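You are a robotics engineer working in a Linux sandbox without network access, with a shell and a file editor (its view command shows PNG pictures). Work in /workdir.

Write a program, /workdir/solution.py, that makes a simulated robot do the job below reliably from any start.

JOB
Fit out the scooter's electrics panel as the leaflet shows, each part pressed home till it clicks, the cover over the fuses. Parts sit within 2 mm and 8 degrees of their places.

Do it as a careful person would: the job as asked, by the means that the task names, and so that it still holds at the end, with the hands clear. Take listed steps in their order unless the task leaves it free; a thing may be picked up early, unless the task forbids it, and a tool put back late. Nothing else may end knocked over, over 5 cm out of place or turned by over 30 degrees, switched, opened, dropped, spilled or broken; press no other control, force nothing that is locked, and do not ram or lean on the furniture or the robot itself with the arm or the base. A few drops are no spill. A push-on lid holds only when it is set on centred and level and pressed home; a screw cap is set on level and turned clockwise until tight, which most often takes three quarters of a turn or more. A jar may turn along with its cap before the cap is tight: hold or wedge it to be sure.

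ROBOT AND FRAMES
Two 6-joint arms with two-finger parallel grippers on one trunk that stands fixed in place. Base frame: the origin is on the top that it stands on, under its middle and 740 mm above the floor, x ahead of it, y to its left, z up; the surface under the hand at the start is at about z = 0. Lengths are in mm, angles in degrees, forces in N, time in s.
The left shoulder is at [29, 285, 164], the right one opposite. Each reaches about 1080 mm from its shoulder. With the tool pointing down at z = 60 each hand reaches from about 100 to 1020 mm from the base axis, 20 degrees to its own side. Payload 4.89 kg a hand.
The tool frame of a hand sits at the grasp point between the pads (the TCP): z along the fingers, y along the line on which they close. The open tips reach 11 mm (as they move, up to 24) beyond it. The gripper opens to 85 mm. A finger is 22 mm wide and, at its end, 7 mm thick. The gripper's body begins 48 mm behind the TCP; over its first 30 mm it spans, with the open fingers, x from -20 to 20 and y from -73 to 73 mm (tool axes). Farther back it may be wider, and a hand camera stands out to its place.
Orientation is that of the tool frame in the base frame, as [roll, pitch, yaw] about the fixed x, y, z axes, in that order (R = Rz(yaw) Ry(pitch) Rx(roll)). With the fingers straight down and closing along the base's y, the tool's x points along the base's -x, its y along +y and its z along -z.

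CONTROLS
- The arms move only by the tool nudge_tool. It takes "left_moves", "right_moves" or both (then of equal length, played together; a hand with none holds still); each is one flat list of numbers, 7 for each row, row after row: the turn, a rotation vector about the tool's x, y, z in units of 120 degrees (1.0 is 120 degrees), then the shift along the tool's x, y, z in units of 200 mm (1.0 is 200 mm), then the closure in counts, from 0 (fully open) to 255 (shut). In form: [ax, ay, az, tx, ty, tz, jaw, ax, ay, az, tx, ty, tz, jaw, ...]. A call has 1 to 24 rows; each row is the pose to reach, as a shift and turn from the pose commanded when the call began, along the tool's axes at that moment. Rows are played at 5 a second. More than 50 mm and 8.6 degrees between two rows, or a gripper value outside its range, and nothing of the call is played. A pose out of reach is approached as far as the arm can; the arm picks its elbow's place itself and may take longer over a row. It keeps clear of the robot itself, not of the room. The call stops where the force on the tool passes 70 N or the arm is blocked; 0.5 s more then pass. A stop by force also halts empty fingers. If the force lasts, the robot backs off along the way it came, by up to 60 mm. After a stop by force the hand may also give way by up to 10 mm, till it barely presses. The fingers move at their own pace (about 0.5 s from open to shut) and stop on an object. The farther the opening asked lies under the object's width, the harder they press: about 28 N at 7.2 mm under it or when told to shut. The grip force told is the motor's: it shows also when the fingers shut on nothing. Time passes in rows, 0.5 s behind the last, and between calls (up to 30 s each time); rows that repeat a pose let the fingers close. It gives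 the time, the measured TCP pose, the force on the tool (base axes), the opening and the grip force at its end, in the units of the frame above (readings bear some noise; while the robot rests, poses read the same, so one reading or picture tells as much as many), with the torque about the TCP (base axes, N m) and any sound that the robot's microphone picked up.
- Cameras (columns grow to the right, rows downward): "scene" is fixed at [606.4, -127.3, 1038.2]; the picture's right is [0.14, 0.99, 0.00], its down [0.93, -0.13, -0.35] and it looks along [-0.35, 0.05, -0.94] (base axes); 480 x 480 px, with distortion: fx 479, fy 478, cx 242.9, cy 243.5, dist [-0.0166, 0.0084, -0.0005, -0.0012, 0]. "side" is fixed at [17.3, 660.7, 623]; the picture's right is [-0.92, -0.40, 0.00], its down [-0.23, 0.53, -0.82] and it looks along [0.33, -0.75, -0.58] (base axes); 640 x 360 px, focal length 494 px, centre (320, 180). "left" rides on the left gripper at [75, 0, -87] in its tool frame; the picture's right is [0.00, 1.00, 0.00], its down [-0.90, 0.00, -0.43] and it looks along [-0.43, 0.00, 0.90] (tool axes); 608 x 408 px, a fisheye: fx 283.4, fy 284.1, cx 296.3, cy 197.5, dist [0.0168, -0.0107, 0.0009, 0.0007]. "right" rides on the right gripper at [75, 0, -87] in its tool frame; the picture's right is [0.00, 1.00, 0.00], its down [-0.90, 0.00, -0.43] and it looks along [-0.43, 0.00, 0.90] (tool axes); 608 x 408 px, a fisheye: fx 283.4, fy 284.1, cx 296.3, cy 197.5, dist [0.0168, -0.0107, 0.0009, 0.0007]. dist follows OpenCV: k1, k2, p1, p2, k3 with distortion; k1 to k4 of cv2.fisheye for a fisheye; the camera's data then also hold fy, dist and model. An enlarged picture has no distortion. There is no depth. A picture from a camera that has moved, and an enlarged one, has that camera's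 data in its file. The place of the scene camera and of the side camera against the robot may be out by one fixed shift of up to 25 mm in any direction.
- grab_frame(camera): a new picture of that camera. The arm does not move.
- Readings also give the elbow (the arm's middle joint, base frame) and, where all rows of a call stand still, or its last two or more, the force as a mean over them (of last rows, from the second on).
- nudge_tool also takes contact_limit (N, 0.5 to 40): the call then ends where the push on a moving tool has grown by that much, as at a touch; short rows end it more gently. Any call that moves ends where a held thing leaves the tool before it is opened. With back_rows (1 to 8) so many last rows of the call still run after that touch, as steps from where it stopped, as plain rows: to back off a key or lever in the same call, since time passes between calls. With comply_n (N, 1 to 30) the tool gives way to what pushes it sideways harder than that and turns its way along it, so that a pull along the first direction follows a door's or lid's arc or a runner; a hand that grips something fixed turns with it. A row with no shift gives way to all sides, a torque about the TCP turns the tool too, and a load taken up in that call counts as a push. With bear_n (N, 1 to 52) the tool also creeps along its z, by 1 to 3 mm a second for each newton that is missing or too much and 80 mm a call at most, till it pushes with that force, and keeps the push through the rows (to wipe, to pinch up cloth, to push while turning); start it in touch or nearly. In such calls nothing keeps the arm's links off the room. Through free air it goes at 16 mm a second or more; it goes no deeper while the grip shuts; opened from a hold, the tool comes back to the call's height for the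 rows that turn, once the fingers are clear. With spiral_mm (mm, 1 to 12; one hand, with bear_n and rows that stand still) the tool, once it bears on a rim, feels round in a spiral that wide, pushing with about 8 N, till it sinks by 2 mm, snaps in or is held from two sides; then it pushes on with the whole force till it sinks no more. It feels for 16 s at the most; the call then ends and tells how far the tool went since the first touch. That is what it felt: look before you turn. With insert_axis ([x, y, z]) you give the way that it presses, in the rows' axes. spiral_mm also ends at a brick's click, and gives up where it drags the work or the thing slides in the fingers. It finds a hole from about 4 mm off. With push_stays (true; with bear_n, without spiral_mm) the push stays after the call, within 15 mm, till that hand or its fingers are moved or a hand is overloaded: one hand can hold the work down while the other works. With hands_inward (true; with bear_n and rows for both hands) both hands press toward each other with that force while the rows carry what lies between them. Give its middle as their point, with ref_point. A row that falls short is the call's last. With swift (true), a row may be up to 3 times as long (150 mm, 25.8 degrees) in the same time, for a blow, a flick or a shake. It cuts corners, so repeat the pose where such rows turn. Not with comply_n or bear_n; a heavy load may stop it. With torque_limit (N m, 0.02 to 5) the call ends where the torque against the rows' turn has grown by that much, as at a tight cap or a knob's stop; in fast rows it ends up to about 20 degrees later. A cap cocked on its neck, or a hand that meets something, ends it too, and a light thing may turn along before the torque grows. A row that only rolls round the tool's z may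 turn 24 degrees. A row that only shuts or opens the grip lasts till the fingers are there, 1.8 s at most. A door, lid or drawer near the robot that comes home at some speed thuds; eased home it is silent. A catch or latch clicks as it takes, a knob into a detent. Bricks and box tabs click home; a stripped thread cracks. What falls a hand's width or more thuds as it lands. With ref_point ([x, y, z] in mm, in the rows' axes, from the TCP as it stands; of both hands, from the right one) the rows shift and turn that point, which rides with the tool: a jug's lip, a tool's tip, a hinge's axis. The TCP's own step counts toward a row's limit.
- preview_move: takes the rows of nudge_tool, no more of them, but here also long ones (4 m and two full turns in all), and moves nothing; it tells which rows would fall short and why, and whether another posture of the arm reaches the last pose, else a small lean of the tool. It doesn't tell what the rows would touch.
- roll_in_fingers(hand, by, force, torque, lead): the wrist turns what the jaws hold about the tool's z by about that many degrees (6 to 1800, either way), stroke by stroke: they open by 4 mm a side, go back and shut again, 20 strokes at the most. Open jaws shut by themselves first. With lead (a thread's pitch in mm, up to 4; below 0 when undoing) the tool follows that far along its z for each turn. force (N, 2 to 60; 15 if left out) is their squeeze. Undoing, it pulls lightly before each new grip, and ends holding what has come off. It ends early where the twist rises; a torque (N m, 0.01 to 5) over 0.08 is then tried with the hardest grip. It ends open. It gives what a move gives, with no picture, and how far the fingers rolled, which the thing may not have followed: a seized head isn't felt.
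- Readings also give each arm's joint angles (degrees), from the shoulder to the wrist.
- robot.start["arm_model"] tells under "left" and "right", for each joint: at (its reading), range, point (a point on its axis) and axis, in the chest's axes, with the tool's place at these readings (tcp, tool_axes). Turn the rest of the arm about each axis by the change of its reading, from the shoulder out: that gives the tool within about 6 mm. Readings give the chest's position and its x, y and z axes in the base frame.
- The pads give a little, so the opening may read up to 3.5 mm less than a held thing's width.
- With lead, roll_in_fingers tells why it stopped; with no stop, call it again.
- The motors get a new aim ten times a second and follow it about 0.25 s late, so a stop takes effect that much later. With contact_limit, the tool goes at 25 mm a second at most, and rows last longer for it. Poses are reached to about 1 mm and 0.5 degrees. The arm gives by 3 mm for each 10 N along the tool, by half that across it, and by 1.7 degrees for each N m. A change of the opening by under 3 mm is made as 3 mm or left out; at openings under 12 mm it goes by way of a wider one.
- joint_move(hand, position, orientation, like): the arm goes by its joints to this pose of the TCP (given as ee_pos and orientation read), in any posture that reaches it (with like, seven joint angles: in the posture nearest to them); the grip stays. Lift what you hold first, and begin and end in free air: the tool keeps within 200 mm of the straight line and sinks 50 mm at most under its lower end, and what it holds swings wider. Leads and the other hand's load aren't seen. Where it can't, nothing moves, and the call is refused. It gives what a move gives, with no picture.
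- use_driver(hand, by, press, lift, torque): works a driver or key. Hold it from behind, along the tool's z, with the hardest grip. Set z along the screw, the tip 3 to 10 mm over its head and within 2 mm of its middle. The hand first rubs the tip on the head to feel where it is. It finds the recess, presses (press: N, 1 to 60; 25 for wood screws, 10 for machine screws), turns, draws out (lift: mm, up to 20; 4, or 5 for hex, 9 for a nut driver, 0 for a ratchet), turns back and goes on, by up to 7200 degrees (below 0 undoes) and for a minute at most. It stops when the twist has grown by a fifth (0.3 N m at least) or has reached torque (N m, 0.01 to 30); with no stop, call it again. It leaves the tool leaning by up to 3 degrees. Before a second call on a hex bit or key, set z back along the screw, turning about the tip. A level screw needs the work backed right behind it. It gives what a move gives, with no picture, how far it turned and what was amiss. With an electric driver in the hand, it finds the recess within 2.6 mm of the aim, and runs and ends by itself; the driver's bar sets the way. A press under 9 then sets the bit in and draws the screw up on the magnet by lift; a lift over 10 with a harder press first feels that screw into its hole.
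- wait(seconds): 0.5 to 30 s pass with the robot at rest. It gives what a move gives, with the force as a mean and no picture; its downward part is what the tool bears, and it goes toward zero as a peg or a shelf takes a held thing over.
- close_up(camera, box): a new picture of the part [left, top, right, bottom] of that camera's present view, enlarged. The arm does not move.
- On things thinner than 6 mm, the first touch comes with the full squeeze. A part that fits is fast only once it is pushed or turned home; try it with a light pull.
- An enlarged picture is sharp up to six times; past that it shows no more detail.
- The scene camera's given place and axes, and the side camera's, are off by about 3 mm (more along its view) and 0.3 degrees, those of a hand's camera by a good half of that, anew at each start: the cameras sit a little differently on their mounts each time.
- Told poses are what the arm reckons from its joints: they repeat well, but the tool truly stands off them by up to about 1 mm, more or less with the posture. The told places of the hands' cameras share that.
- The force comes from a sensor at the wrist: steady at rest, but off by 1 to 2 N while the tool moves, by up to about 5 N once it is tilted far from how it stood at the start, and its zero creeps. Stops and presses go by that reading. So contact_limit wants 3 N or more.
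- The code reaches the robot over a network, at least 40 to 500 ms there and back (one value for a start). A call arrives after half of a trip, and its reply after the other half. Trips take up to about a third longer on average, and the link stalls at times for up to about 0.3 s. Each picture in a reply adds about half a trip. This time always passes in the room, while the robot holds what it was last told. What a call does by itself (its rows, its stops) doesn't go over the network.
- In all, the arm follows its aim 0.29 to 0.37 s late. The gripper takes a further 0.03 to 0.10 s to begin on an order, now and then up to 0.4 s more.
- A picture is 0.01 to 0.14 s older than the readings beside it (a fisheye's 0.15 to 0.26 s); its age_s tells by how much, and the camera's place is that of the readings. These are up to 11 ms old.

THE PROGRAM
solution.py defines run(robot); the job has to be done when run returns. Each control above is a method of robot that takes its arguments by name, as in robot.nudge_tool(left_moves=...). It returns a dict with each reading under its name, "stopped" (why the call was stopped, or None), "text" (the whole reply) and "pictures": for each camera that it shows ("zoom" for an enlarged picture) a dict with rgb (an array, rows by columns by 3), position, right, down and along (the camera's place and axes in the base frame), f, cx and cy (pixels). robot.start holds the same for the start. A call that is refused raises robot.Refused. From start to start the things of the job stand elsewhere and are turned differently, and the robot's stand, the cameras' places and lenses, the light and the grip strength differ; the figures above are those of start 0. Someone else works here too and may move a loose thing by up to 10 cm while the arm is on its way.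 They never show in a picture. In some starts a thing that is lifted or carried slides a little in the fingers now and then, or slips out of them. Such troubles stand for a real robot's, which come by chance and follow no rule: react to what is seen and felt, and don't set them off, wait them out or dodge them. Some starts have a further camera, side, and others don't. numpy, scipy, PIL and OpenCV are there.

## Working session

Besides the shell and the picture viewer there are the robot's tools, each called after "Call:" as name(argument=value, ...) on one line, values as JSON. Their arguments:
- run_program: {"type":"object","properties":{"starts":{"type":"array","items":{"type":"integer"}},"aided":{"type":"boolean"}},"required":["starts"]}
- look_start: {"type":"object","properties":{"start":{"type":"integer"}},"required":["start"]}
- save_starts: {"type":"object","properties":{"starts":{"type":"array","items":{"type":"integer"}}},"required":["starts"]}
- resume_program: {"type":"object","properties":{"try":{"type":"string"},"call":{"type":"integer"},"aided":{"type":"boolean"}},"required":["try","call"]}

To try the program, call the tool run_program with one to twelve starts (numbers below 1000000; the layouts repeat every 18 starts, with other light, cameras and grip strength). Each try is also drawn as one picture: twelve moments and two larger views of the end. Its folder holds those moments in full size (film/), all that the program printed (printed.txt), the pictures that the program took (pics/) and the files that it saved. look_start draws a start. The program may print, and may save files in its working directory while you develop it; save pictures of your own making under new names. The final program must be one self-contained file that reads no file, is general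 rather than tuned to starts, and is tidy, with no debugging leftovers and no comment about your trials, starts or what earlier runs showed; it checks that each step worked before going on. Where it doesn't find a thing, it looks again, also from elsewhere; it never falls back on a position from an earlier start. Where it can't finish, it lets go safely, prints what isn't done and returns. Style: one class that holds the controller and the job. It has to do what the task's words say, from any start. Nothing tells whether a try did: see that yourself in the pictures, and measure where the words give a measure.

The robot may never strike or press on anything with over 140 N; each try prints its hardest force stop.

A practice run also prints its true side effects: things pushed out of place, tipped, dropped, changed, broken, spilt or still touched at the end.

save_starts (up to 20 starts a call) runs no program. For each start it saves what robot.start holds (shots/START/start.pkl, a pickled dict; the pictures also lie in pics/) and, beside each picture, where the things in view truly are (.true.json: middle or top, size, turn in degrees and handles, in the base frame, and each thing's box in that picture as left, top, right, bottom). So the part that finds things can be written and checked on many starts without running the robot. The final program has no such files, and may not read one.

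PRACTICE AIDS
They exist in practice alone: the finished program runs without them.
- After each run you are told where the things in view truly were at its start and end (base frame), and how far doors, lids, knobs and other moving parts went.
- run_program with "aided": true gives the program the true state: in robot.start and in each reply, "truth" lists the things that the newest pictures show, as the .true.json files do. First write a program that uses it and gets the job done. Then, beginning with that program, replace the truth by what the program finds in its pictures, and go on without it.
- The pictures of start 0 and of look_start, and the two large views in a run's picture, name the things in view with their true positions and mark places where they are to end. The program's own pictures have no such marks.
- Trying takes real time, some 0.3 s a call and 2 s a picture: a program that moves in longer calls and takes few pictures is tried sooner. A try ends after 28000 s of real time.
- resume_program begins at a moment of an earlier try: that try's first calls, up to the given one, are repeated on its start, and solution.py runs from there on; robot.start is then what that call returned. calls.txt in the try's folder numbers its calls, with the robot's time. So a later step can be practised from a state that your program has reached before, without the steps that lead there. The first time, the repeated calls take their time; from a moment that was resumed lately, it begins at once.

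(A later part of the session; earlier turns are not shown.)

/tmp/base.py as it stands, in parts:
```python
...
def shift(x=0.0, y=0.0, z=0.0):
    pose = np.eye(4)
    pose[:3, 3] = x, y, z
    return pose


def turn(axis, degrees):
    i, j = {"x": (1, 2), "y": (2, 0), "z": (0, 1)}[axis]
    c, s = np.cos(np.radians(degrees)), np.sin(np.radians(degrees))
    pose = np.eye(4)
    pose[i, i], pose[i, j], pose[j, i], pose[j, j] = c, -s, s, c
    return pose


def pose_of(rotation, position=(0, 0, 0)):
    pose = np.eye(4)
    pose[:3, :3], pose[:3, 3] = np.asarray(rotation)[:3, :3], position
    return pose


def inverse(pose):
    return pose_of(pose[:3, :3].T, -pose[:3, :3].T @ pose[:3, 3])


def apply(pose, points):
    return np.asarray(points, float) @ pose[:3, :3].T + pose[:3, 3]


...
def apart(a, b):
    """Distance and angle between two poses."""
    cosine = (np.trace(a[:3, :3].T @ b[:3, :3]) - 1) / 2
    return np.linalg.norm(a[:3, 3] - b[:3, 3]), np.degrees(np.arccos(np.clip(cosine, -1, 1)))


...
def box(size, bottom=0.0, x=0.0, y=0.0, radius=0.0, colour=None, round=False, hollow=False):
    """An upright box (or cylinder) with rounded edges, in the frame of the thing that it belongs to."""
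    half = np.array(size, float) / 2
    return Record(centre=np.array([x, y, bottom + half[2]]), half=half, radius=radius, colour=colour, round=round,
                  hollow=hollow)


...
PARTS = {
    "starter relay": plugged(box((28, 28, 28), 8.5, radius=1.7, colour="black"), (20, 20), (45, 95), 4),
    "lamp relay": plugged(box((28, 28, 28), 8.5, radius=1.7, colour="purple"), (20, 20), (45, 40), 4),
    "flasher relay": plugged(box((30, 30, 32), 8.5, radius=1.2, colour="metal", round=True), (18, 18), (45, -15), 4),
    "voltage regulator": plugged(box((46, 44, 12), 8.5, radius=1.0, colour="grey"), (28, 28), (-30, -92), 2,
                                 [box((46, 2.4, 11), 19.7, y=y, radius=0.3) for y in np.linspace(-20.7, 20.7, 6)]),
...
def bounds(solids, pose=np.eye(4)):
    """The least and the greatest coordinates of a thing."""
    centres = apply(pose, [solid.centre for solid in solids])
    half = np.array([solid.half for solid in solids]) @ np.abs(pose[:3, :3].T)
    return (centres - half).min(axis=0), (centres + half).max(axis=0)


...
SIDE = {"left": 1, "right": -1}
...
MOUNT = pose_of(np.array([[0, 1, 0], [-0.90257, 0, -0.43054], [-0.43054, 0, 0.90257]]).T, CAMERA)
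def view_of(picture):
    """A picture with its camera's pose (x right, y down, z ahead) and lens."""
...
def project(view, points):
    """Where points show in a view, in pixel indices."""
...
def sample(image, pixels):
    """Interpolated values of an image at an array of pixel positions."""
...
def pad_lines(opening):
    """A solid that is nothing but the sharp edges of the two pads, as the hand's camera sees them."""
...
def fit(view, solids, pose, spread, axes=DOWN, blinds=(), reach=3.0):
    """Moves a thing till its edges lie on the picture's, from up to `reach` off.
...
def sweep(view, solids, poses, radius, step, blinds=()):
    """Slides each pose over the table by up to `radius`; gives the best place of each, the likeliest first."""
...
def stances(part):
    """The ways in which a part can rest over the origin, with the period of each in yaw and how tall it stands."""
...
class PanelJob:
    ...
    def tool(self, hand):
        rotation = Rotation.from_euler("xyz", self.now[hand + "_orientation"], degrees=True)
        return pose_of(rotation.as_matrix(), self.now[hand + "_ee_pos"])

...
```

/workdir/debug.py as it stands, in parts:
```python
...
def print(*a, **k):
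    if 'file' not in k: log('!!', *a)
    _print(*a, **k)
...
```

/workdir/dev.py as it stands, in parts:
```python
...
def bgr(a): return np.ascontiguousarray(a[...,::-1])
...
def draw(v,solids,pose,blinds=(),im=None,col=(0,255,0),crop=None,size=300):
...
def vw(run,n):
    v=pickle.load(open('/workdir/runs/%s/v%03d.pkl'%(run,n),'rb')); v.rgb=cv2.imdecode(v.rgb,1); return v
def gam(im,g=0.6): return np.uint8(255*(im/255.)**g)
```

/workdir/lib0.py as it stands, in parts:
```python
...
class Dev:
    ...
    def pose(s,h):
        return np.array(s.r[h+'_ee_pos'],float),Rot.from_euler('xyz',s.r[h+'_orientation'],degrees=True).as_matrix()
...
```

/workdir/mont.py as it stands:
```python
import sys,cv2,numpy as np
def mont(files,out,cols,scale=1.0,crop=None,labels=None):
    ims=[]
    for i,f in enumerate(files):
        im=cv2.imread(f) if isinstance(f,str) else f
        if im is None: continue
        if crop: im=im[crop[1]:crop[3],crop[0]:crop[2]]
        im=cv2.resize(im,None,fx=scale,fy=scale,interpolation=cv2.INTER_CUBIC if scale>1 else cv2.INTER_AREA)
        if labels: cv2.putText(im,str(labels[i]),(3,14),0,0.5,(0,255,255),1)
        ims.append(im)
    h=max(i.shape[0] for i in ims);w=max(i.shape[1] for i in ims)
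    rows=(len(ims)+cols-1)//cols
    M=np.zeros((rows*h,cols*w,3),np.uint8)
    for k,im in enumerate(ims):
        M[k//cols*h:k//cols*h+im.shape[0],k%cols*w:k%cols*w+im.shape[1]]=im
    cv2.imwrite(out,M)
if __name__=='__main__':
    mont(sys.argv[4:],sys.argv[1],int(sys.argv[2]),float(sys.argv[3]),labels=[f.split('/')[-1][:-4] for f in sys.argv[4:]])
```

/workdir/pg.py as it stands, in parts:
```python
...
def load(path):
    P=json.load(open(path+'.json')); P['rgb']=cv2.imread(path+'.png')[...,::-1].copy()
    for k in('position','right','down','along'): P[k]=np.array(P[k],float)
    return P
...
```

Call:
resume_program(try="009_start2", call=238)

```text
start 2: the program ran to its end; ended at 538 s after 72 calls; force stops 0; side effects: diode pack is still touched; picture: runs/013_start2/film.png
truly, at the start (base frame, mm): starter relay middle [504.0, 233.0, 14.0], turned -5.0 degrees; lamp relay middle [438.0, 449.0, 14.0], turned 92.0 degrees; flasher relay middle [222.0, 332.0, 15.0], turned -135.0 degrees; ignition unit middle [500.0, 79.0, 15.0], turned 159.0 degrees; voltage regulator middle [416.0, -105.0, 16.0], turned -87.0 degrees; diode pack middle [443.0, 345.0, 8.0], turned 102.0 degrees; orange fuse middle [474.0, -230.0, 3.0], turned -42.0 degrees; red fuse middle [418.0, -215.0, 3.0], turned 92.0 degrees; blue fuse middle [134.0, -99.0, 3.0], turned 116.0 degrees; yellow fuse middle [204.0, -13.0, 3.0], turned -4.0 degrees; green fuse middle [518.0, 14.0, 3.0], turned -112.0 degrees; fuse cover middle [543.0, 377.0, 12.0], turned 178.0 degrees; leaflet middle [663.0, 110.0, 133.0], turned -94.0 degrees; fuse block middle [290.0, -140.0, 6.0], turned -90.0 degrees
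truly, at the end (base frame, mm): starter relay middle [405.0, 224.0, 43.0], turned -90.0 degrees; lamp relay middle [405.0, 170.0, 42.0], turned -91.0 degrees; flasher relay middle [222.0, 332.0, 15.0], turned -135.0 degrees; ignition unit middle [405.0, 45.0, 39.0], turned 90.0 degrees; voltage regulator middle [330.0, 38.0, 40.0], turned -90.0 degrees; diode pack middle [325.0, 96.0, 47.0], turned 90.0 degrees; orange fuse middle [474.0, -230.0, 3.0], turned -42.0 degrees; red fuse middle [418.0, -215.0, 3.0], turned 92.0 degrees; blue fuse middle [134.0, -99.0, 3.0], turned 116.0 degrees; yellow fuse middle [204.0, -13.0, 3.0], turned -4.0 degrees; green fuse middle [518.0, 14.0, 3.0], turned -112.0 degrees; fuse cover middle [543.0, 377.0, 12.0], turned 178.0 degrees; fuse block middle [290.0, -140.0, 6.0], turned -90.0 degrees; leaflet middle [663.0, 110.0, 133.0], turned -94.0 degrees
0.0 0.0 | 0.0 0.2 | -0.2 0.5 -4.5 | 0 4 9
-0.5 0.0 | -0.1 0.2 | -0.4 0.5 -4.8 | 0 1 8
-1.0 0.0 | -1.0 0.9 | -0.8 0.6 -4.3 | 0 -0 8
-1.5 0.0 | -2.0 0.3 | -1.1 0.4 -4.3 | 3 0 8
-2.0 0.0 | -1.7 0.0 | -2.0 0.2 -4.7 | 0 3 9
0.5 0.0 | 0.2 -0.4 | -0.2 -0.2 -2.5 | -2 0 14
1.0 0.0 | 1.3 0.1 | 0.8 0.2 -2.4 | -1 -0 14
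1.5 0.0 | 2.1 0.5 | 1.4 0.6 -2.2 | 0 1 15
2.0 0.0 | 1.8 -0.6 | 1.4 -0.4 -2.1 | -2 -0 14
2.5 0.0 | 2.5 -0.1 | 1.8 0.0 -2.2 | 0 -0 14
0.0 -1.5 | 0.0 -1.4 | -0.4 -0.8 -2.6 | 0 3 13
0.0 -1.0 | -0.5 -1.7 | -1.1 -0.7 -3.1 | -0 3 13
0.0 -0.5 | 0.1 -0.5 | -1.9 0.3 -3.5 | -7 4 6
0.0 0.5 | 0.4 0.6 | -0.1 0.2 -2.6 | 0 -1 14
0.0 1.0 | 0.3 0.9 | -1.7 0.5 -5.0 | -6 -3 8
0.0 1.5 | 0.0 1.6 | -1.8 0.6 -4.5 | -3 -3 7
```

```bash
cd /workdir && cat > t19.py <<'E'
from dev import *
import re,os
data={}
for run in ['009_start0','009_start1','009_start2','009_start4']:
    L=open('runs/%s/log.txt'%run).read()
    for f in sorted(glob.glob('runs/%s/d*_at_*'%run)):
        n=int(re.search(r'/d(\d+)',f)[1]); name=f.split('_at_')[1][:-4].replace('_',' ')
        m=re.search(r'\[%d \d+\] relocate \[(.*?)\].*up \[(.*?)\]'%n,L); p=np.array(m[1].split(),float); up=np.array(m[2].split(),float)
        v=vw(run,n); part=PARTS[name]; best=None
        for st in stances(part):
            if abs(abs(st.pose[2,:3]@up)-1)>.1 : continue
            poses=[]
            for yaw in range(0,360,6):
                P=turn('z',yaw)@st.pose; P[:2,3]=p[:2]; poses.append(P)
            for P in sweep(v,part.solids,poses,2,1)[:4]:
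                r=fit(v,part.solids,P,[3,3,0,0,0,8])
                if best is None or r.score>best.score: best=r
        if best and best.score>.55: data.setdefault(name if part.kind!='fuse' else 'green fuse',[]).append((run,n,best.pose,best.score))
pickle.dump(data,open('at.pkl','wb'))
for k,d in data.items(): print(k,len(d),np.round([x[3] for x in d],2))
E
OMP_NUM_THREADS=1 python3 t19.py
cat > t20.py <<'E'
from dev import *
data=pickle.load(open('at.pkl','rb'))
def build(name,q):
    part=PARTS[name]; b=part.solids[0]
    if part.kind=='unit':
        return [box((q[0],q[0] if b.round else q[1],q[2]),q[3],radius=q[4],round=b.round),box((q[5],q[6],q[3]),radius=q[7])]+part.solids[2:]
    if part.kind=='fuse':
        return [box(q[:3],q[3],radius=q[4])]+[box((q[5],.8,q[3]),x=s*q[6]) for s in (-1,1)]
    return [box(q[:3],radius=q[3])]
def score(name,q,D):
    S=build(name,q); t=0
    for v,P in D:
        P=P.copy(); P[2,3]-=bounds(S,P)[0][2]
        t+=fit(v,S,P,[1,1,.5,0,0,2],reach=.8).score
    return t/len(D)
for name in sys.argv[1:]:
    part=PARTS[name]; b=part.solids[0]; D=[(vw(r,n),P) for r,n,P,s in data[name][:10]]
    if part.kind=='unit': q=[*b.half*2,8.5,b.radius,*part.socket,.8]
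    elif part.kind=='fuse': q=[*b.half*2,6.5,b.radius,5.1,4.6]
    else: q=[*b.half*2,b.radius]
    q=np.array(q); s0=s=score(name,q,D); q0=q.copy()
    for step in (.4,.4,.2,.1):
        for k in range(len(q)):
            for d in (step,-step):
                r=q.copy(); r[k]+=d
                if r[k]<.1: continue
                t=score(name,r,D)
                if t>s+.001: q,s=r,t; break
    print(name,len(D),q0,'->',q,'%.2f %.2f'%(s0,s),flush=True)
E
export OMP_NUM_THREADS=1; (python3 t20.py "starter relay" "lamp relay" "flasher relay" "fuse cover" & python3 t20.py "voltage regulator" "ignition unit" "diode pack" "green fuse"; wait)
```

```text
lamp relay 8 [0.67 0.77 0.68 0.77 0.67 0.72 0.65 0.66]
voltage regulator 5 [0.7  0.73 0.63 0.7  0.78]
diode pack 11 [0.93 0.92 0.94 0.84 0.75 0.87 0.88 0.88 0.86 0.77 0.83]
green fuse 36 [0.9  0.94 0.92 0.93 0.9  0.92 0.91 0.9  0.91 0.92 0.93 0.88 0.91 0.96 0.97 0.96 0.95 0.86 0.93 0.89 0.92 0.94 0.94 0.88 0.93 0.9  0.92 0.93 0.95 0.93 0.92 0.92 0.92
 0.93 0.87 0.92]
fuse cover 5 [0.76 0.67 0.83 0.68 0.75]
starter relay 4 [0.64 0.71 0.75 0.73]
ignition unit 1 [0.75]
starter relay 4 [28.  28.  28.   8.5  1.7 20.  20.   0.8] -> [27.5 28.1 27.9  8.5  1.7 20.  19.9  0.6] 0.77 0.87
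lamp relay 8 [28.  28.  28.   8.5  1.7 20.  20.   0.8] -> [27.6 27.9 27.8  8.5  1.7 20.  19.5  0.4] 0.76 0.85
voltage regulator 5 [46.  44.  12.   8.5  1.  28.  28.   0.8] -> [45.6 44.  12.4  8.9  1.  28.  28.   0.8] 0.79 0.80
ignition unit 1 [40.  56.  22.   8.5  1.9 24.  40.   0.8] -> [39.8 55.8 22.5  7.7  1.9 24.  40.   0.8] 0.88 0.90
diode pack 10 [16.  22.  20.   8.5  1.6 10.  16.   0.8] -> [15.6 22.  20.   8.4  1.8  9.8 16.   0.4] 0.86 0.89
green fuse 10 [19.1  5.2 13.   6.5  0.7  5.1  4.6] -> [19.   5.2 13.   6.4  0.7  5.1  4.6] 0.92 0.93Traceback (most recent call last):
  File "/workdir/t20.py", line 17, in <module>
    part=PARTS[name]; b=part.solids[0]; D=[(vw(r,n),P) for r,n,P,s in data[name][:10]]
                                                                      ~~~~^^^^^^
KeyError: 'flasher relay'
```

```bash
cd /workdir && grep mount runs/009_start*/log.txt; cat > t21.py <<'E'
from dev import *
ims=[]
for run,n in (('009_start2',219),('009_start2',209),('009_start1',220),('009_start1',254)):
    v=vw(run,n); v.blinds=[]
    pads=[pad_lines(v.opening)]
    r=fit(v,pads,v.tool,[3,3,5,0,0,0],v.tool,reach=2)
    print(run,n,v.opening,r.score,(inverse(v.tool)@r.pose)[:3,3],v.focal,v.centre,v.rgb.shape,(inverse(v.tool)@v.pose)[:3,3], apart(inverse(v.tool)@v.pose,MOUNT))
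    v.rgb=gam(v.rgb); ims.append(draw(v,pads,v.tool,crop=40,size=400))
mont(ims,'v/m.png',4)
E
python3 t21.py
```

```text
runs/009_start0/log.txt:[5 9] mount left [ 0.3   1.18 -0.19]
runs/009_start0/log.txt:[11 21] mount right [ 2.56  0.33 -2.82]
runs/009_start1/log.txt:[5 10] mount left [ 1.37  1.1  -2.16]
runs/009_start1/log.txt:[11 21] mount right [ 2.86  2.05 -1.93]
runs/009_start2/log.txt:[5 9] mount left [ 0.68  0.01 -0.47]
runs/009_start2/log.txt:[11 20] mount right [-1.71  1.24 -0.11]
runs/009_start4/log.txt:[5 9] mount left [-1.25  0.09  2.21]
runs/009_start4/log.txt:[11 21] mount right [-1.91  1.46  2.83]
009_start2 219 22.0 0.7707653977767841 [-3.6  -0.09  3.38] [422.1 422.1] [305.  288.3] (608, 608, 3) [ 73.65   0.24 -86.87] (np.float64(1.3811767654267997), np.float64(0.12401953173421128))
009_start2 209 34.9 0.9150921438136341 [-0.78 -0.64  0.31] [1324.9 1324.9] [302.6 140.1] (608, 608, 3) [ 74.44  -0.1  -87.57] (np.float64(0.8035841494857702), np.float64(0.11643557005242823))
009_start1 220 21.8 0.7618655475869568 [-1.1  -0.28  1.66] [421.7 421.7] [305.2 288.3] (608, 608, 3) [ 72.27  -2.78 -85.38] (np.float64(4.22658351127864), np.float64(0.18040515682227232))
009_start1 254 18.9 0.7085351384737227 [-1.78  0.46  1.84] [474.7 474.7] [305.4 243.3] (608, 608, 3) [ 71.99  -1.84 -85.62] (np.float64(3.7855347364740113), np.float64(0.11909642921698753))
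```

View /workdir/v/m.png

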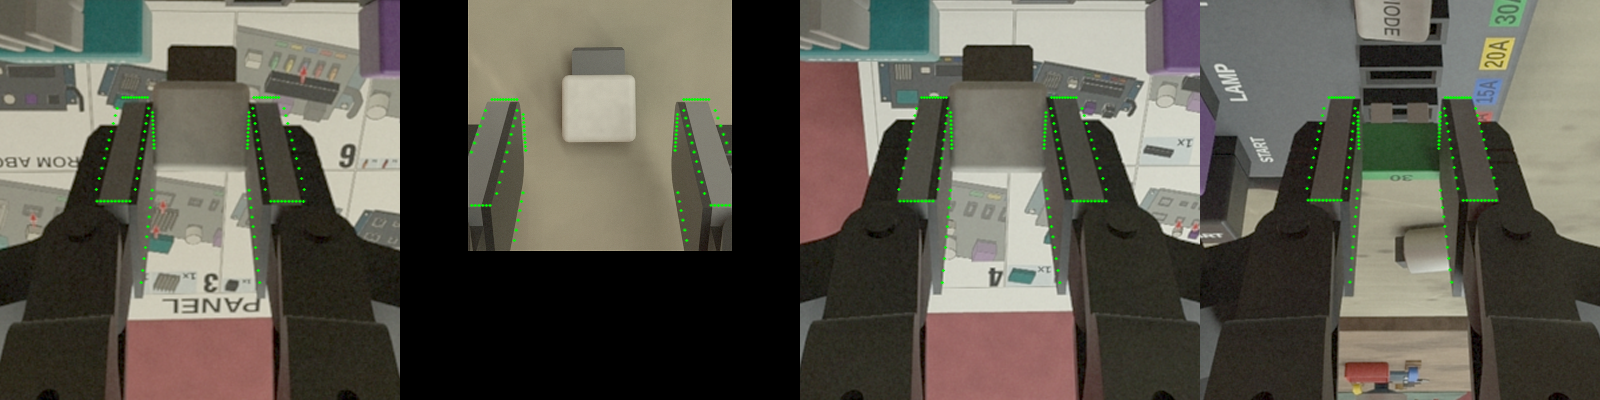

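```bash
cd /workdir && cat > solution.py <<'E'
import pickle
def run(robot):
    out=[robot.grab_frame(camera='left')]
    for cx,cy,h in ((296,204,200),(296,204,150),(296,204,100),(296,250,150),(296,250,100),(296,250,70),(296,250,51)):
        out.append(robot.close_up(camera='left',box=[cx-h,cy-h,cx+h,cy+h]))
    pickle.dump(out,open('z.pkl','wb'))
E
```

```text
(no output)
```

Call:
resume_program(try="009_start2", call=238)

```text
start 2: the program ran to its end; ended at 440 s after 8 calls; force stops 0; side effects: diode pack is still touched; picture: runs/014_start2/film.png
truly, at the start (base frame, mm): starter relay middle [504.0, 233.0, 14.0], turned -5.0 degrees; lamp relay middle [438.0, 449.0, 14.0], turned 92.0 degrees; flasher relay middle [222.0, 332.0, 15.0], turned -135.0 degrees; ignition unit middle [500.0, 79.0, 15.0], turned 159.0 degrees; voltage regulator middle [416.0, -105.0, 16.0], turned -87.0 degrees; diode pack middle [443.0, 345.0, 8.0], turned 102.0 degrees; orange fuse middle [474.0, -230.0, 3.0], turned -42.0 degrees; red fuse middle [418.0, -215.0, 3.0], turned 92.0 degrees; blue fuse middle [134.0, -99.0, 3.0], turned 116.0 degrees; yellow fuse middle [204.0, -13.0, 3.0], turned -4.0 degrees; green fuse middle [518.0, 14.0, 3.0], turned -112.0 degrees; fuse cover middle [543.0, 377.0, 12.0], turned 178.0 degrees; leaflet middle [663.0, 110.0, 133.0], turned -94.0 degrees; fuse block middle [290.0, -140.0, 6.0], turned -90.0 degrees
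truly, at the end (base frame, mm): starter relay middle [405.0, 224.0, 43.0], turned -90.0 degrees; lamp relay middle [405.0, 170.0, 42.0], turned -91.0 degrees; flasher relay middle [222.0, 332.0, 15.0], turned -135.0 degrees; ignition unit middle [405.0, 45.0, 39.0], turned 90.0 degrees; voltage regulator middle [330.0, 38.0, 40.0], turned -90.0 degrees; diode pack middle [318.0, 95.0, 50.0], turned 90.0 degrees; orange fuse middle [474.0, -230.0, 3.0], turned -42.0 degrees; red fuse middle [418.0, -215.0, 3.0], turned 92.0 degrees; blue fuse middle [134.0, -99.0, 3.0], turned 116.0 degrees; yellow fuse middle [204.0, -13.0, 3.0], turned -4.0 degrees; green fuse middle [518.0, 14.0, 3.0], turned -112.0 degrees; fuse cover middle [543.0, 377.0, 12.0], turned 178.0 degrees; fuse block middle [290.0, -140.0, 6.0], turned -90.0 degrees; leaflet middle [663.0, 110.0, 133.0], turned -94.0 degrees
```

```bash
cd /workdir && cat > t22.py <<'E'
from dev import *
out=pickle.load(open(sorted(glob.glob('runs/*/z.pkl'))[-1],'rb'))
r0=out[0]; T=pose_of(Rotation.from_euler('xyz',r0['left_orientation'],degrees=True).as_matrix(),r0['left_ee_pos'])
V=[view_of(list(r['pictures'].values())[0]) for r in out]
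print({k:v for k,v in out[0]['pictures']['left'].items() if k!='rgb'}); print({k:v for k,v in out[1]['pictures']['zoom'].items() if k!='rgb'})
ims=[]
g=np.stack(np.meshgrid(np.arange(-25,25,.125),np.arange(-25,25,.125),indexing='ij'),-1)
pts=apply(T,[0,0,20])+g[...,:1]*V[0].pose[:3,1]+g[...,1:]*V[0].pose[:3,0]
for v in V:
    r=fit(v,[pad_lines(22)],T,[3,3,5,0,0,0],T,reach=2)
    im=sample(v.rgb,project(v,pts)); ims.append(bgr(gam(im)))
    W=np.eye(2,3,dtype=np.float32); 
    try: cv2.findTransformECC(cv2.cvtColor(ims[0],6),cv2.cvtColor(ims[-1],6),W,cv2.MOTION_AFFINE)
    except Exception: pass
    print(v.focal,v.centre,round(r.score,2),(inverse(T)@r.pose)[:3,3],np.round(W.ravel(),3).tolist())
mont(ims,'v/m.png',4,.7)
E
python3 t22.py
```

```text
Traceback (most recent call last):
  File "/workdir/t22.py", line 3, in <module>
    r0=out[0]; T=pose_of(Rotation.from_euler('xyz',r0['left_orientation'],degrees=True).as_matrix(),r0['left_ee_pos'])
                                                   ~~^^^^^^^^^^^^^^^^^^^^
KeyError: 'left_orientation'
```

```bash
cd /workdir && sed -i "s/^r0=out\[0\]; T=.*/T=pose_of(Rotation.from_euler('xyz',[-179.0, 61.5, -179.3],degrees=True).as_matrix(),[296.9, 94.8, 68.2])/" t22.py && python3 t22.py
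```

```text
{'position': array([184.9,  95.2,  45. ]), 'right': array([ 0.  ,  1.  , -0.01]), 'down': array([0.05, 0.01, 1.  ]), 'along': array([ 1.  , -0.  , -0.05]), 'f': 283.4, 'cx': 296.3, 'cy': 197.5, 'fy': 284.1, 'dist': array([ 0.02, -0.01,  0.  ,  0.  ]), 'model': 'fisheye', 'age_s': 0.195}
{'position': array([184.9,  95.2,  45. ]), 'right': array([ 0.  ,  1.  , -0.01]), 'down': array([0.05, 0.01, 1.  ]), 'along': array([ 1.  , -0.  , -0.05]), 'f': 276.9, 'cx': 304.6, 'cy': 288.6, 'age_s': 0.204}
[283.4 284.1] [296.3 197.5] 0.79 [-3.14 -0.07  2.7 ] [1.0, -0.0, -0.0, 0.0, 1.0, -0.0]
[276.9 276.9] [304.6 288.6] 0.77 [-3.08  0.03  2.41] [1.0010000467300415, -0.0010000000474974513, 1.2690000534057617, 0.0010000000474974513, 0.9990000128746033, 0.625]
[462.6 462.6] [304.5 287.7] 0.72 [-3.33 -0.04  2.82] [1.0010000467300415, -0.0010000000474974513, 0.9879999756813049, 0.0020000000949949026, 0.9980000257492065, 0.09000000357627869]
[787.6 787.6] [304.7 282.5] 0.71 [-3.33 -0.09  2.88] [1.0019999742507935, -0.0010000000474974513, 0.5339999794960022, 0.003000000026077032, 0.9990000128746033, -0.5199999809265137]
[420.3 420.3] [304.6 182. ] 0.72 [-3.29 -0.    2.76] [1.0010000467300415, -0.0010000000474974513, 1.0169999599456787, 0.0020000000949949026, 0.9980000257492065, 0.1289999932050705]
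[745.1 745.1] [304.9 137.9] 0.72 [-3.36 -0.1   2.88] [1.0019999742507935, -0.0010000000474974513, 0.5149999856948853, 0.003000000026077032, 0.9990000128746033, -0.4620000123977661]
[1132.1 1132.1] [305.4  73.9] 0.7 [-2.29  0.21  1.51] [1.0019999742507935, -0.0010000000474974513, 0.3190000057220459, 0.003000000026077032, 0.9990000128746033, -0.7570000290870667]
[1598.8 1598.8] [305.6  -8.2] 0.71 [-2.33  0.18  1.53] [0.996999979019165, 0.006000000052154064, -0.5320000052452087, 0.0010000000474974513, 1.0019999742507935, -1.1720000505447388]
```

```bash
cd /workdir && cat > t23.py <<'E'
from dev import *
import re
for run in sys.argv[1:]:
  R={}
  for kind in ('at','hold'):
    for f in sorted(glob.glob('runs/%s/d*_%s_*'%(run,kind))):
        n=int(re.search(r'/d(\d+)',f)[1]); v=vw(run,n); v.blinds=[]
        key=(v.hand,kind,f.split('_%s_'%kind)[1][:5])
        if key in R: continue
        pads=[pad_lines(v.opening)]
        r=max((fit(v,pads,v.tool@shift(-k*.65,0,k*.76),[3,3,3,0,0,0],v.tool,reach=1.5) for k in (-4,0,4)),key=lambda r:r.score)
        R[key]=r
        r.txt='%s %.0f %.2f %s t%.0f'%(key[2],v.opening,r.score,np.round((inverse(v.tool)@r.pose)[:3,3],1),np.degrees(np.arccos(-v.tool[2,2])))
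  for h in SIDE:
    for kind in ('at','hold'): print(run[-1],h,kind,' | '.join([r.txt for k,r in R.items() if k[:2]==(h,kind) and r.score>.5][:5]))
E
python3 t23.py 009_start0 009_start2 & python3 t23.py 009_start1 009_start4 > /tmp/o.txt; wait; cat /tmp/o.txt
```

```text
0 left at start 41 0.83 [-0.3  0.6 -0.1] t15 | flash 43 0.84 [ 0.3 -0.4  0.4] t44 | fuse_ 46 0.83 [-0.5  0.5 -0.3] t0
0 left hold flash 30 0.80 [-3.1  0.4  2.3] t45 | fuse_ 33 0.51 [-0.9  0.4  1.3] t0
0 right at lamp_ 41 0.95 [-0.  -0.  -0.7] t30 | volta 59 0.85 [-0.2 -0.4 -0.3] t0 | ignit 53 0.85 [ 0.1 -0.3 -0.1] t0 | diode 35 0.85 [-0.6 -0.2  0.1] t30 | green 32 0.94 [ 0.2 -0.6 -0.1] t15
0 right hold lamp_ 28 0.52 [ 0.1  0.6 -0.8] t60 | volta 46 0.54 [-0.8 -0.3  0.8] t0 | ignit 40 0.51 [-1.  -0.6  0.9] t0 | diode 22 0.74 [-2.1 -0.4  2.5] t60 | green 19 0.84 [-1.3 -0.2  1.5] t30
2 left at start 41 0.94 [-1.3 -0.3 -0.3] t30 | lamp_ 41 0.90 [-0.6  0.1  0.3] t45 | ignit 53 0.87 [-1.1  0.   0.5] t0 | diode 35 0.91 [-1.7 -0.5  0.7] t0 | green 32 0.87 [-1.3 -0.2  0.4] t15
2 left hold start 28 0.53 [-1.9  0.2  3. ] t60 | lamp_ 28 0.68 [-3.6 -0.9  3.3] t45 | ignit 40 0.55 [-1.5 -0.   1. ] t0 | diode 22 0.77 [-3.7 -0.1  3.5] t60
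2 right at volta 59 0.82 [-0.1 -0.1  0.3] t0 | green 32 0.90 [ 0.2 -0.  -0. ] t60 | yello 32 0.96 [ 0.2 -0.3  0.3] t0 | red_f 32 0.85 [ 0.1 -0.4  0.7] t0 | orang 32 0.90 [ 0.1 -0.3  0.5] t60
2 right hold volta 46 0.61 [-0.9  0.   1.1] t0 | green 19 0.79 [-1.2  0.   1.8] t30 | yello 19 0.75 [-1.1 -0.2  1.3] t30 | red_f 19 0.77 [-1.3 -0.1  1.8] t30
1 left at start 36 0.97 [-1.5  0.6  0.8] t30 | fuse_ 46 0.96 [-0.8  0.3  0.3] t0
1 left hold start 28 0.62 [ 0.4 -0.4 -0.6] t60 | fuse_ 33 0.59 [-2.2  1.2  1.4] t1
1 right at lamp_ 41 0.86 [-0.1  0.  -0.5] t30 | volta 59 0.94 [ 0.1  0.2 -0.3] t0 | ignit 68 0.90 [-0.4  0.1  0.6] t15 | diode 35 0.86 [-0.   0.1 -0.2] t30 | green 32 0.87 [ 0.3  0.2 -0.8] t0
1 right hold lamp_ 28 0.59 [ 0.2 -0.5 -1.1] t45 | volta 46 0.56 [-0.7  0.6  0.7] t0 | ignit 56 0.61 [-0.9 -0.1  1. ] t15 | diode 22 0.77 [-1.2 -0.3  1.8] t60 | green 19 0.71 [-1.7  0.4  1.7] t30
4 left at start 41 0.90 [ 0.1 -0.2  0.5] t0 | lamp_ 41 0.86 [ 0.4 -0.1  0.7] t45 | flash 44 0.96 [0.4 0.7 0.5] t30 | diode 35 0.84 [0.5 0.7 1. ] t15 | orang 32 0.96 [ 0.2  0.4 -0. ] t0
4 left hold start 28 0.71 [-2.2 -0.2  2.9] t45 | lamp_ 28 0.74 [-2.3  0.   2.4] t45 | flash 30 0.60 [-1.7  0.5  3.4] t60 | diode 22 0.68 [ 0.2  0.5 -0.2] t30 | fuse_ 33 0.62 [-0.5  0.6  2. ] t0
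4 right at flash 44 0.87 [-0.5  0.8  0.2] t45 | volta 59 0.82 [-0.6  0.5  0. ] t0 | ignit 53 0.96 [ 0.  -0.1 -0.3] t0 | green 33 0.88 [-0.3 -0.  -0.1] t30 | yello 32 0.84 [-0.1  0.4 -1.2] t0
4 right hold flash 29 0.74 [-2.1  0.4  2.9] t45 | volta 46 0.54 [-1.   0.7  0.8] t0 | ignit 40 0.56 [-1.2  0.5  1.2] t0 | yello 19 0.69 [ 0.6 -0.6 -1.2] t30 | blue_ 19 0.68 [ 0.4  0.1 -1.3] t30
```

```bash
cd /workdir && cat >> t22.py <<'E'
held=pose_of(np.array([[-.5,0,-.866],[0,1,0],[.866,0,-.5]]),[17.59,0,33.83]); part=PARTS['diode pack']
P=T@held; print(P[:3,3],apply(P,[0,0,14.25]))
mont([draw(V[k],part.solids+[],P,crop=22,size=600) for k in (3,4)],'v/m.png',2)
v=V[3]
for z in (4,18):
  x=-5 if z<8 else -8
  ys=np.arange(-14,14,.25); pts=apply(P,[(x*np.sign(P[0,0]),y,z) for y in ys]); pr=sample(v.rgb,project(v,pts)).mean(1)
  print([(float(y),int(p)) for y,p in zip(ys,pr) if abs(abs(y)-(8 if z<8 else 11))<1.3])
E
python3 t22.py | tail -3
```

```text
[318.24  94.47  36.6 ] [317.86  94.59  50.85]
[(-9.25, 188), (-9.0, 189), (-8.75, 187), (-8.5, 188), (-8.25, 189), (-8.0, 192), (-7.75, 160), (-7.5, 31), (-7.25, 16), (-7.0, 16), (-6.75, 16), (6.75, 17), (7.0, 17), (7.25, 16), (7.5, 18), (7.75, 16), (8.0, 49), (8.25, 113), (8.5, 119), (8.75, 119), (9.0, 120), (9.25, 121)]
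[(-12.25, 10), (-12.0, 11), (-11.75, 10), (-11.5, 8), (-11.25, 11), (-11.0, 34), (-10.75, 42), (-10.5, 41), (-10.25, 28), (-10.0, 24), (-9.75, 34), (9.75, 42), (10.0, 38), (10.25, 37), (10.5, 38), (10.75, 39), (11.0, 26), (11.25, 11), (11.5, 12), (11.75, 12), (12.0, 10), (12.25, 12)]
```

View /workdir/v/m.png

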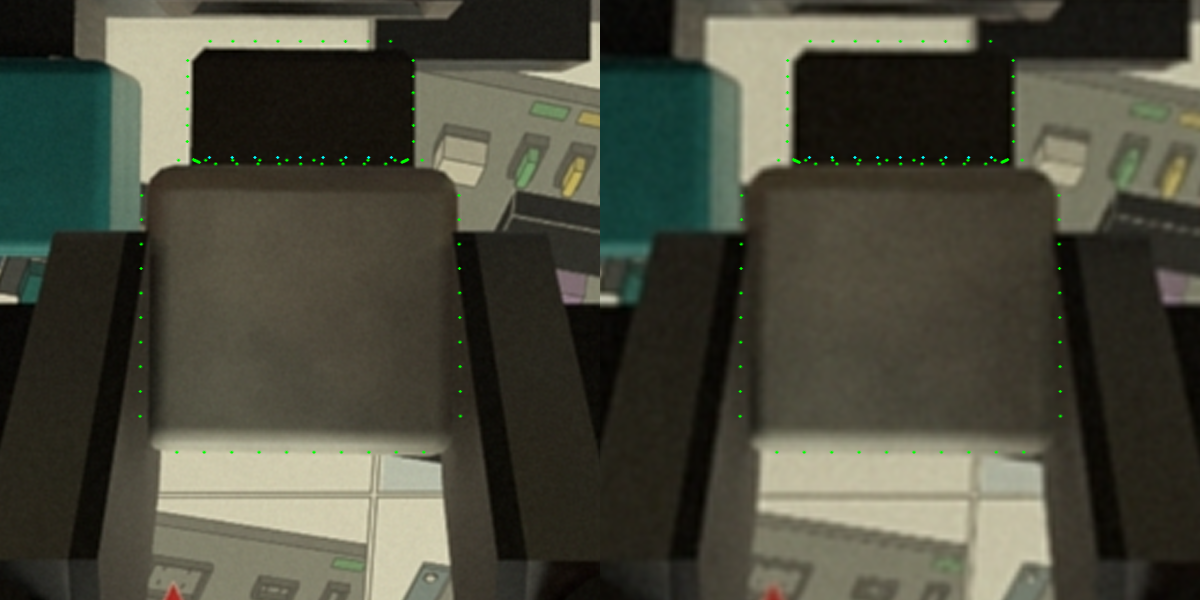

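```bash
cd /workdir && cat t12.py t15.py; grep -h "^\[[0-9 ]*\] panel \[" runs/009_start*/log.txt | cut -c1-200
```

```text
from dev import *
# identification on the offline zooms: all candidates of the colour family, shade statistics
import pickle
POSES={}
for k in map(int,sys.argv[1:]):
    A=shots(RUNS[k]); T=A[-1].truth; tone={}; out=[]; POSES[k]={}
    for v in A:
        v.blinds=hand_blinds(v.tool,v.opening)
        if v.tag=='survey': tone[v.hand]=table_tone(chart_of(v,[]))
        if v.tag=='panel':
            pass
    st=pickle.load(open('shots/%d/start.pkl'%k,'rb')); arms={h:arm_of(st,h) for h in SIDE}
    C=[]
    for v in A:
        if v.tag!='survey': continue
        ob=list(POST)
        for h in SIDE: ob+=trunk_obstacles(arms[h],arm_joints(arms[h],v.tool if h==v.hand else shift(400,SIDE[h]*430,345)@DOWN))
        c=chart_of(v,ob); c.seen&=c.steep; c.table=table_tone(c); C.append(c)
    V=[v for v in A if v.tag=='survey']; t0=time.time()
    r=fixture(V,PANEL,itertools.islice(faces(C,'grey',shift(z=PANEL_TOP),(146,254),pose_grid(np.arange(200,560,15),np.arange(-300,301,15),range(-90,90,12))),2),(0,180)); P0=r.pose; out.append('pan %.2f'%r.score)
    r=fixture([[v for v in A if v.tag=='panel'][0]],PANEL,[P0],(0,180)); P=r.pose; out.append('pan2 %.2f %s'%(r.score,np.round(apart(P,P0),1)))
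    for c in C: c.seen&=~shadow(c,placed(P,PANEL[:1]+PANEL_FITTINGS),4)
    L=next(faces(C,'white',SHEET_LEAN@shift(z=100)@turn('y',90),(200,420),pose_grid(np.arange(380,760,12),np.arange(-360,361,15),range(-30,31,10))))
    for c in C: c.seen&=~shadow(c,leaflet_obstacles(L),6)
    G=list(faces(C,'brown',shift(z=5),(44,160),pose_grid(np.arange(140,600,12),np.arange(-500,501,20),range(-90,90,15)))); Rs=[fixture(V,BLOCK,[g]) for g in G]; r=max(Rs,key=lambda r:r.score); B=r.pose
    b=T['fuse block']; out.append('blk %s %s %.0f %.0fs'%(np.array([x.score for x in Rs]),(B[:2,3]-b['centre'][:2]).round(),wrapped(bearing(B[:3,0])-b['yaw']-90,180),time.time()-t0))
    POSES[k].update(panel=P,leaflet=L,block=B,edges=table_edges(C))
    known=placed(P,PANEL[:1]+PANEL_FITTINGS)+placed(B,BLOCK)+leaflet_obstacles(L)+POST
    t0=time.time()
    for v in A:
        if v.tag not in PARTS: continue
        c0=np.array(T[v.tag]['centre'])+[3,-2,0]
        c=chart_of(v,[],footprint(v.pose[:3,3],c0),(90,90),1.0); c.table=tone[v.hand]; c.known=shadow(c,known,2)
        col=PARTS[v.tag].solids[0].colour
        fam=[n for n,p in PARTS.items() if n==v.tag or (col not in HUES and p.solids[0].colour not in HUES)]
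        R={n:recognise(v,c,PARTS[n],c0,10) for n in fam}; r=R[v.tag]; POSES[k][v.tag]=r.pose
        lo,hi=bounds(PARTS[v.tag].solids,r.pose); other=max([x.score for n,x in R.items() if n!=v.tag],default=0)
        body=shadow(c,[(r.pose@a,h,0) for a,h,_ in cores(PARTS[v.tag].solids[:1])])&c.seen
        sh=np.percentile((c.tones-c.table)[body][:,0],(15,50,85))
        bad=abs(hi[2]-T[v.tag]['foot_top_z'][1])>1.6 and v.tag!='flasher relay' or abs(abs(r.pose[2,2])-(T[v.tag]['tilt']<45))>.1 or r.pose[2,2]<-.5
        if other-r.score>-.12 or bad or r.score<.6: out.append('%s %.2f/%.2f'%(v.tag[:4] if v.tag!='fuse cover' else 'cov',r.edges,r.score*2-r.edges)+(' o%.2f'%(other-r.score) if len(fam)>1 else '')+(' BAD' if bad else ''))
    print(k,'%.0fs'%(time.time()-t0),' | '.join(sorted(out)),flush=True)
pickle.dump(POSES,open('poses_%s.pkl'%sys.argv[1],'wb'))
from dev import *
PO={**pickle.load(open('poses_0.pkl','rb')),**pickle.load(open('poses_9.pkl','rb'))}
ORDER=list(PARTS)
def job_of(k):
    st=pickle.load(open('shots/%d/start.pkl'%k,'rb')); J=PanelJob(Record(start=st)); P=PO[k]
    J.panel=P['panel']; J.block=P['block']; J.tall_things=leaflet_obstacles(P['leaflet']); J.edges=[J.panel[0,3]+418,J.panel[1,3]+655,645-J.panel[1,3]]
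    J.loose={n:Record(pose=P[n],score=1) for n in PARTS}; return J
def tilt(T): return np.degrees(np.arccos(min(1,-T[2,2])))
if __name__=='__main__':
  for k in map(int,sys.argv[1:]):
    J=job_of(k); out=[]; t0=time.time()
    for n in ORDER:
        p=J.plan_pick(n); s=n[:4] if n!='fuse cover' else 'cov'
        if p is None: out.append(s+' NONE')
        else: out.append('%s %s%s%d%s %.1f'%(s,p.hand[0],'' if p.direct else '*',round(tilt(p.tool)),'^v'[int(p.tool[2,0]<-.01)],p.total))
        del J.loose[n]; J.fitted[n]=seats_of(PARTS[n])[0]
    print(k,'%.0fs'%(time.time()-t0),'|'.join(out),flush=True)
[35 60] panel [359.53 -71.02  -0.  ] -0.32 block [ 289.32 -339.82] leaf [ 621.48 -117.92  130.24] edges [543. 681. 699.] missing ['starter relay']
[29 52] panel [359.9 -68.6  -0. ] 0.06 block [ 288.96 -341.05] leaf [652.29   7.42 130.24] edges [639. 585. 693.] missing []
[35 53] panel [360.84 127.59  -0.  ] -0.1 block [ 289.65 -140.75] leaf [649.58 109.2  130.24] edges [579. 699. 519.] missing []
[34 60] panel [309.78  28.72  -0.  ] -0.07 block [ 239.84 -240.18] leaf [598.74 139.66 130.24] edges [567. 687. 615.] missing []
```

```bash
cd /workdir && ls runs/009_start4/*id_flash* runs/009_start4/*at_flash* runs/009_start2/*flash* | head -20 | tr '\n' ' '; B=runs/009_start4; python3 mont.py v/m.png 5 0.5 $(ls $B/*id_flash* | head -1) $(ls $B/*at_flash* | head -4) $(ls runs/009_start2/*flash* | head -3) $(ls runs/009_start0/*flash* | grep -v id_ | head -2)
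```

```text
runs/009_start2/d033_id_flasher_relay.jpg runs/009_start2/d083_gone_flasher_relay.jpg runs/009_start2/d088_id_flasher_relay.jpg runs/009_start2/d090_gone_flasher_relay.jpg runs/009_start2/d095_id_flasher_relay.jpg runs/009_start2/d097_gone_flasher_relay.jpg runs/009_start2/d102_id_flasher_relay.jpg runs/009_start2/d104_gone_flasher_relay.jpg runs/009_start2/d109_id_flasher_relay.jpg runs/009_start2/d111_gone_flasher_relay.jpg runs/009_start2/d116_id_flasher_relay.jpg runs/009_start2/d118_gone_flasher_relay.jpg runs/009_start2/d123_id_flasher_relay.jpg runs/009_start2/d125_gone_flasher_relay.jpg runs/009_start2/d130_id_flasher_relay.jpg runs/009_start2/d132_gone_flasher_relay.jpg runs/009_start4/d017_id_flasher_relay.jpg runs/009_start4/d105_at_flasher_relay.jpg runs/009_start4/d159_at_flasher_relay.jpg runs/009_start4/d163_at_flasher_relay.jpg 
```

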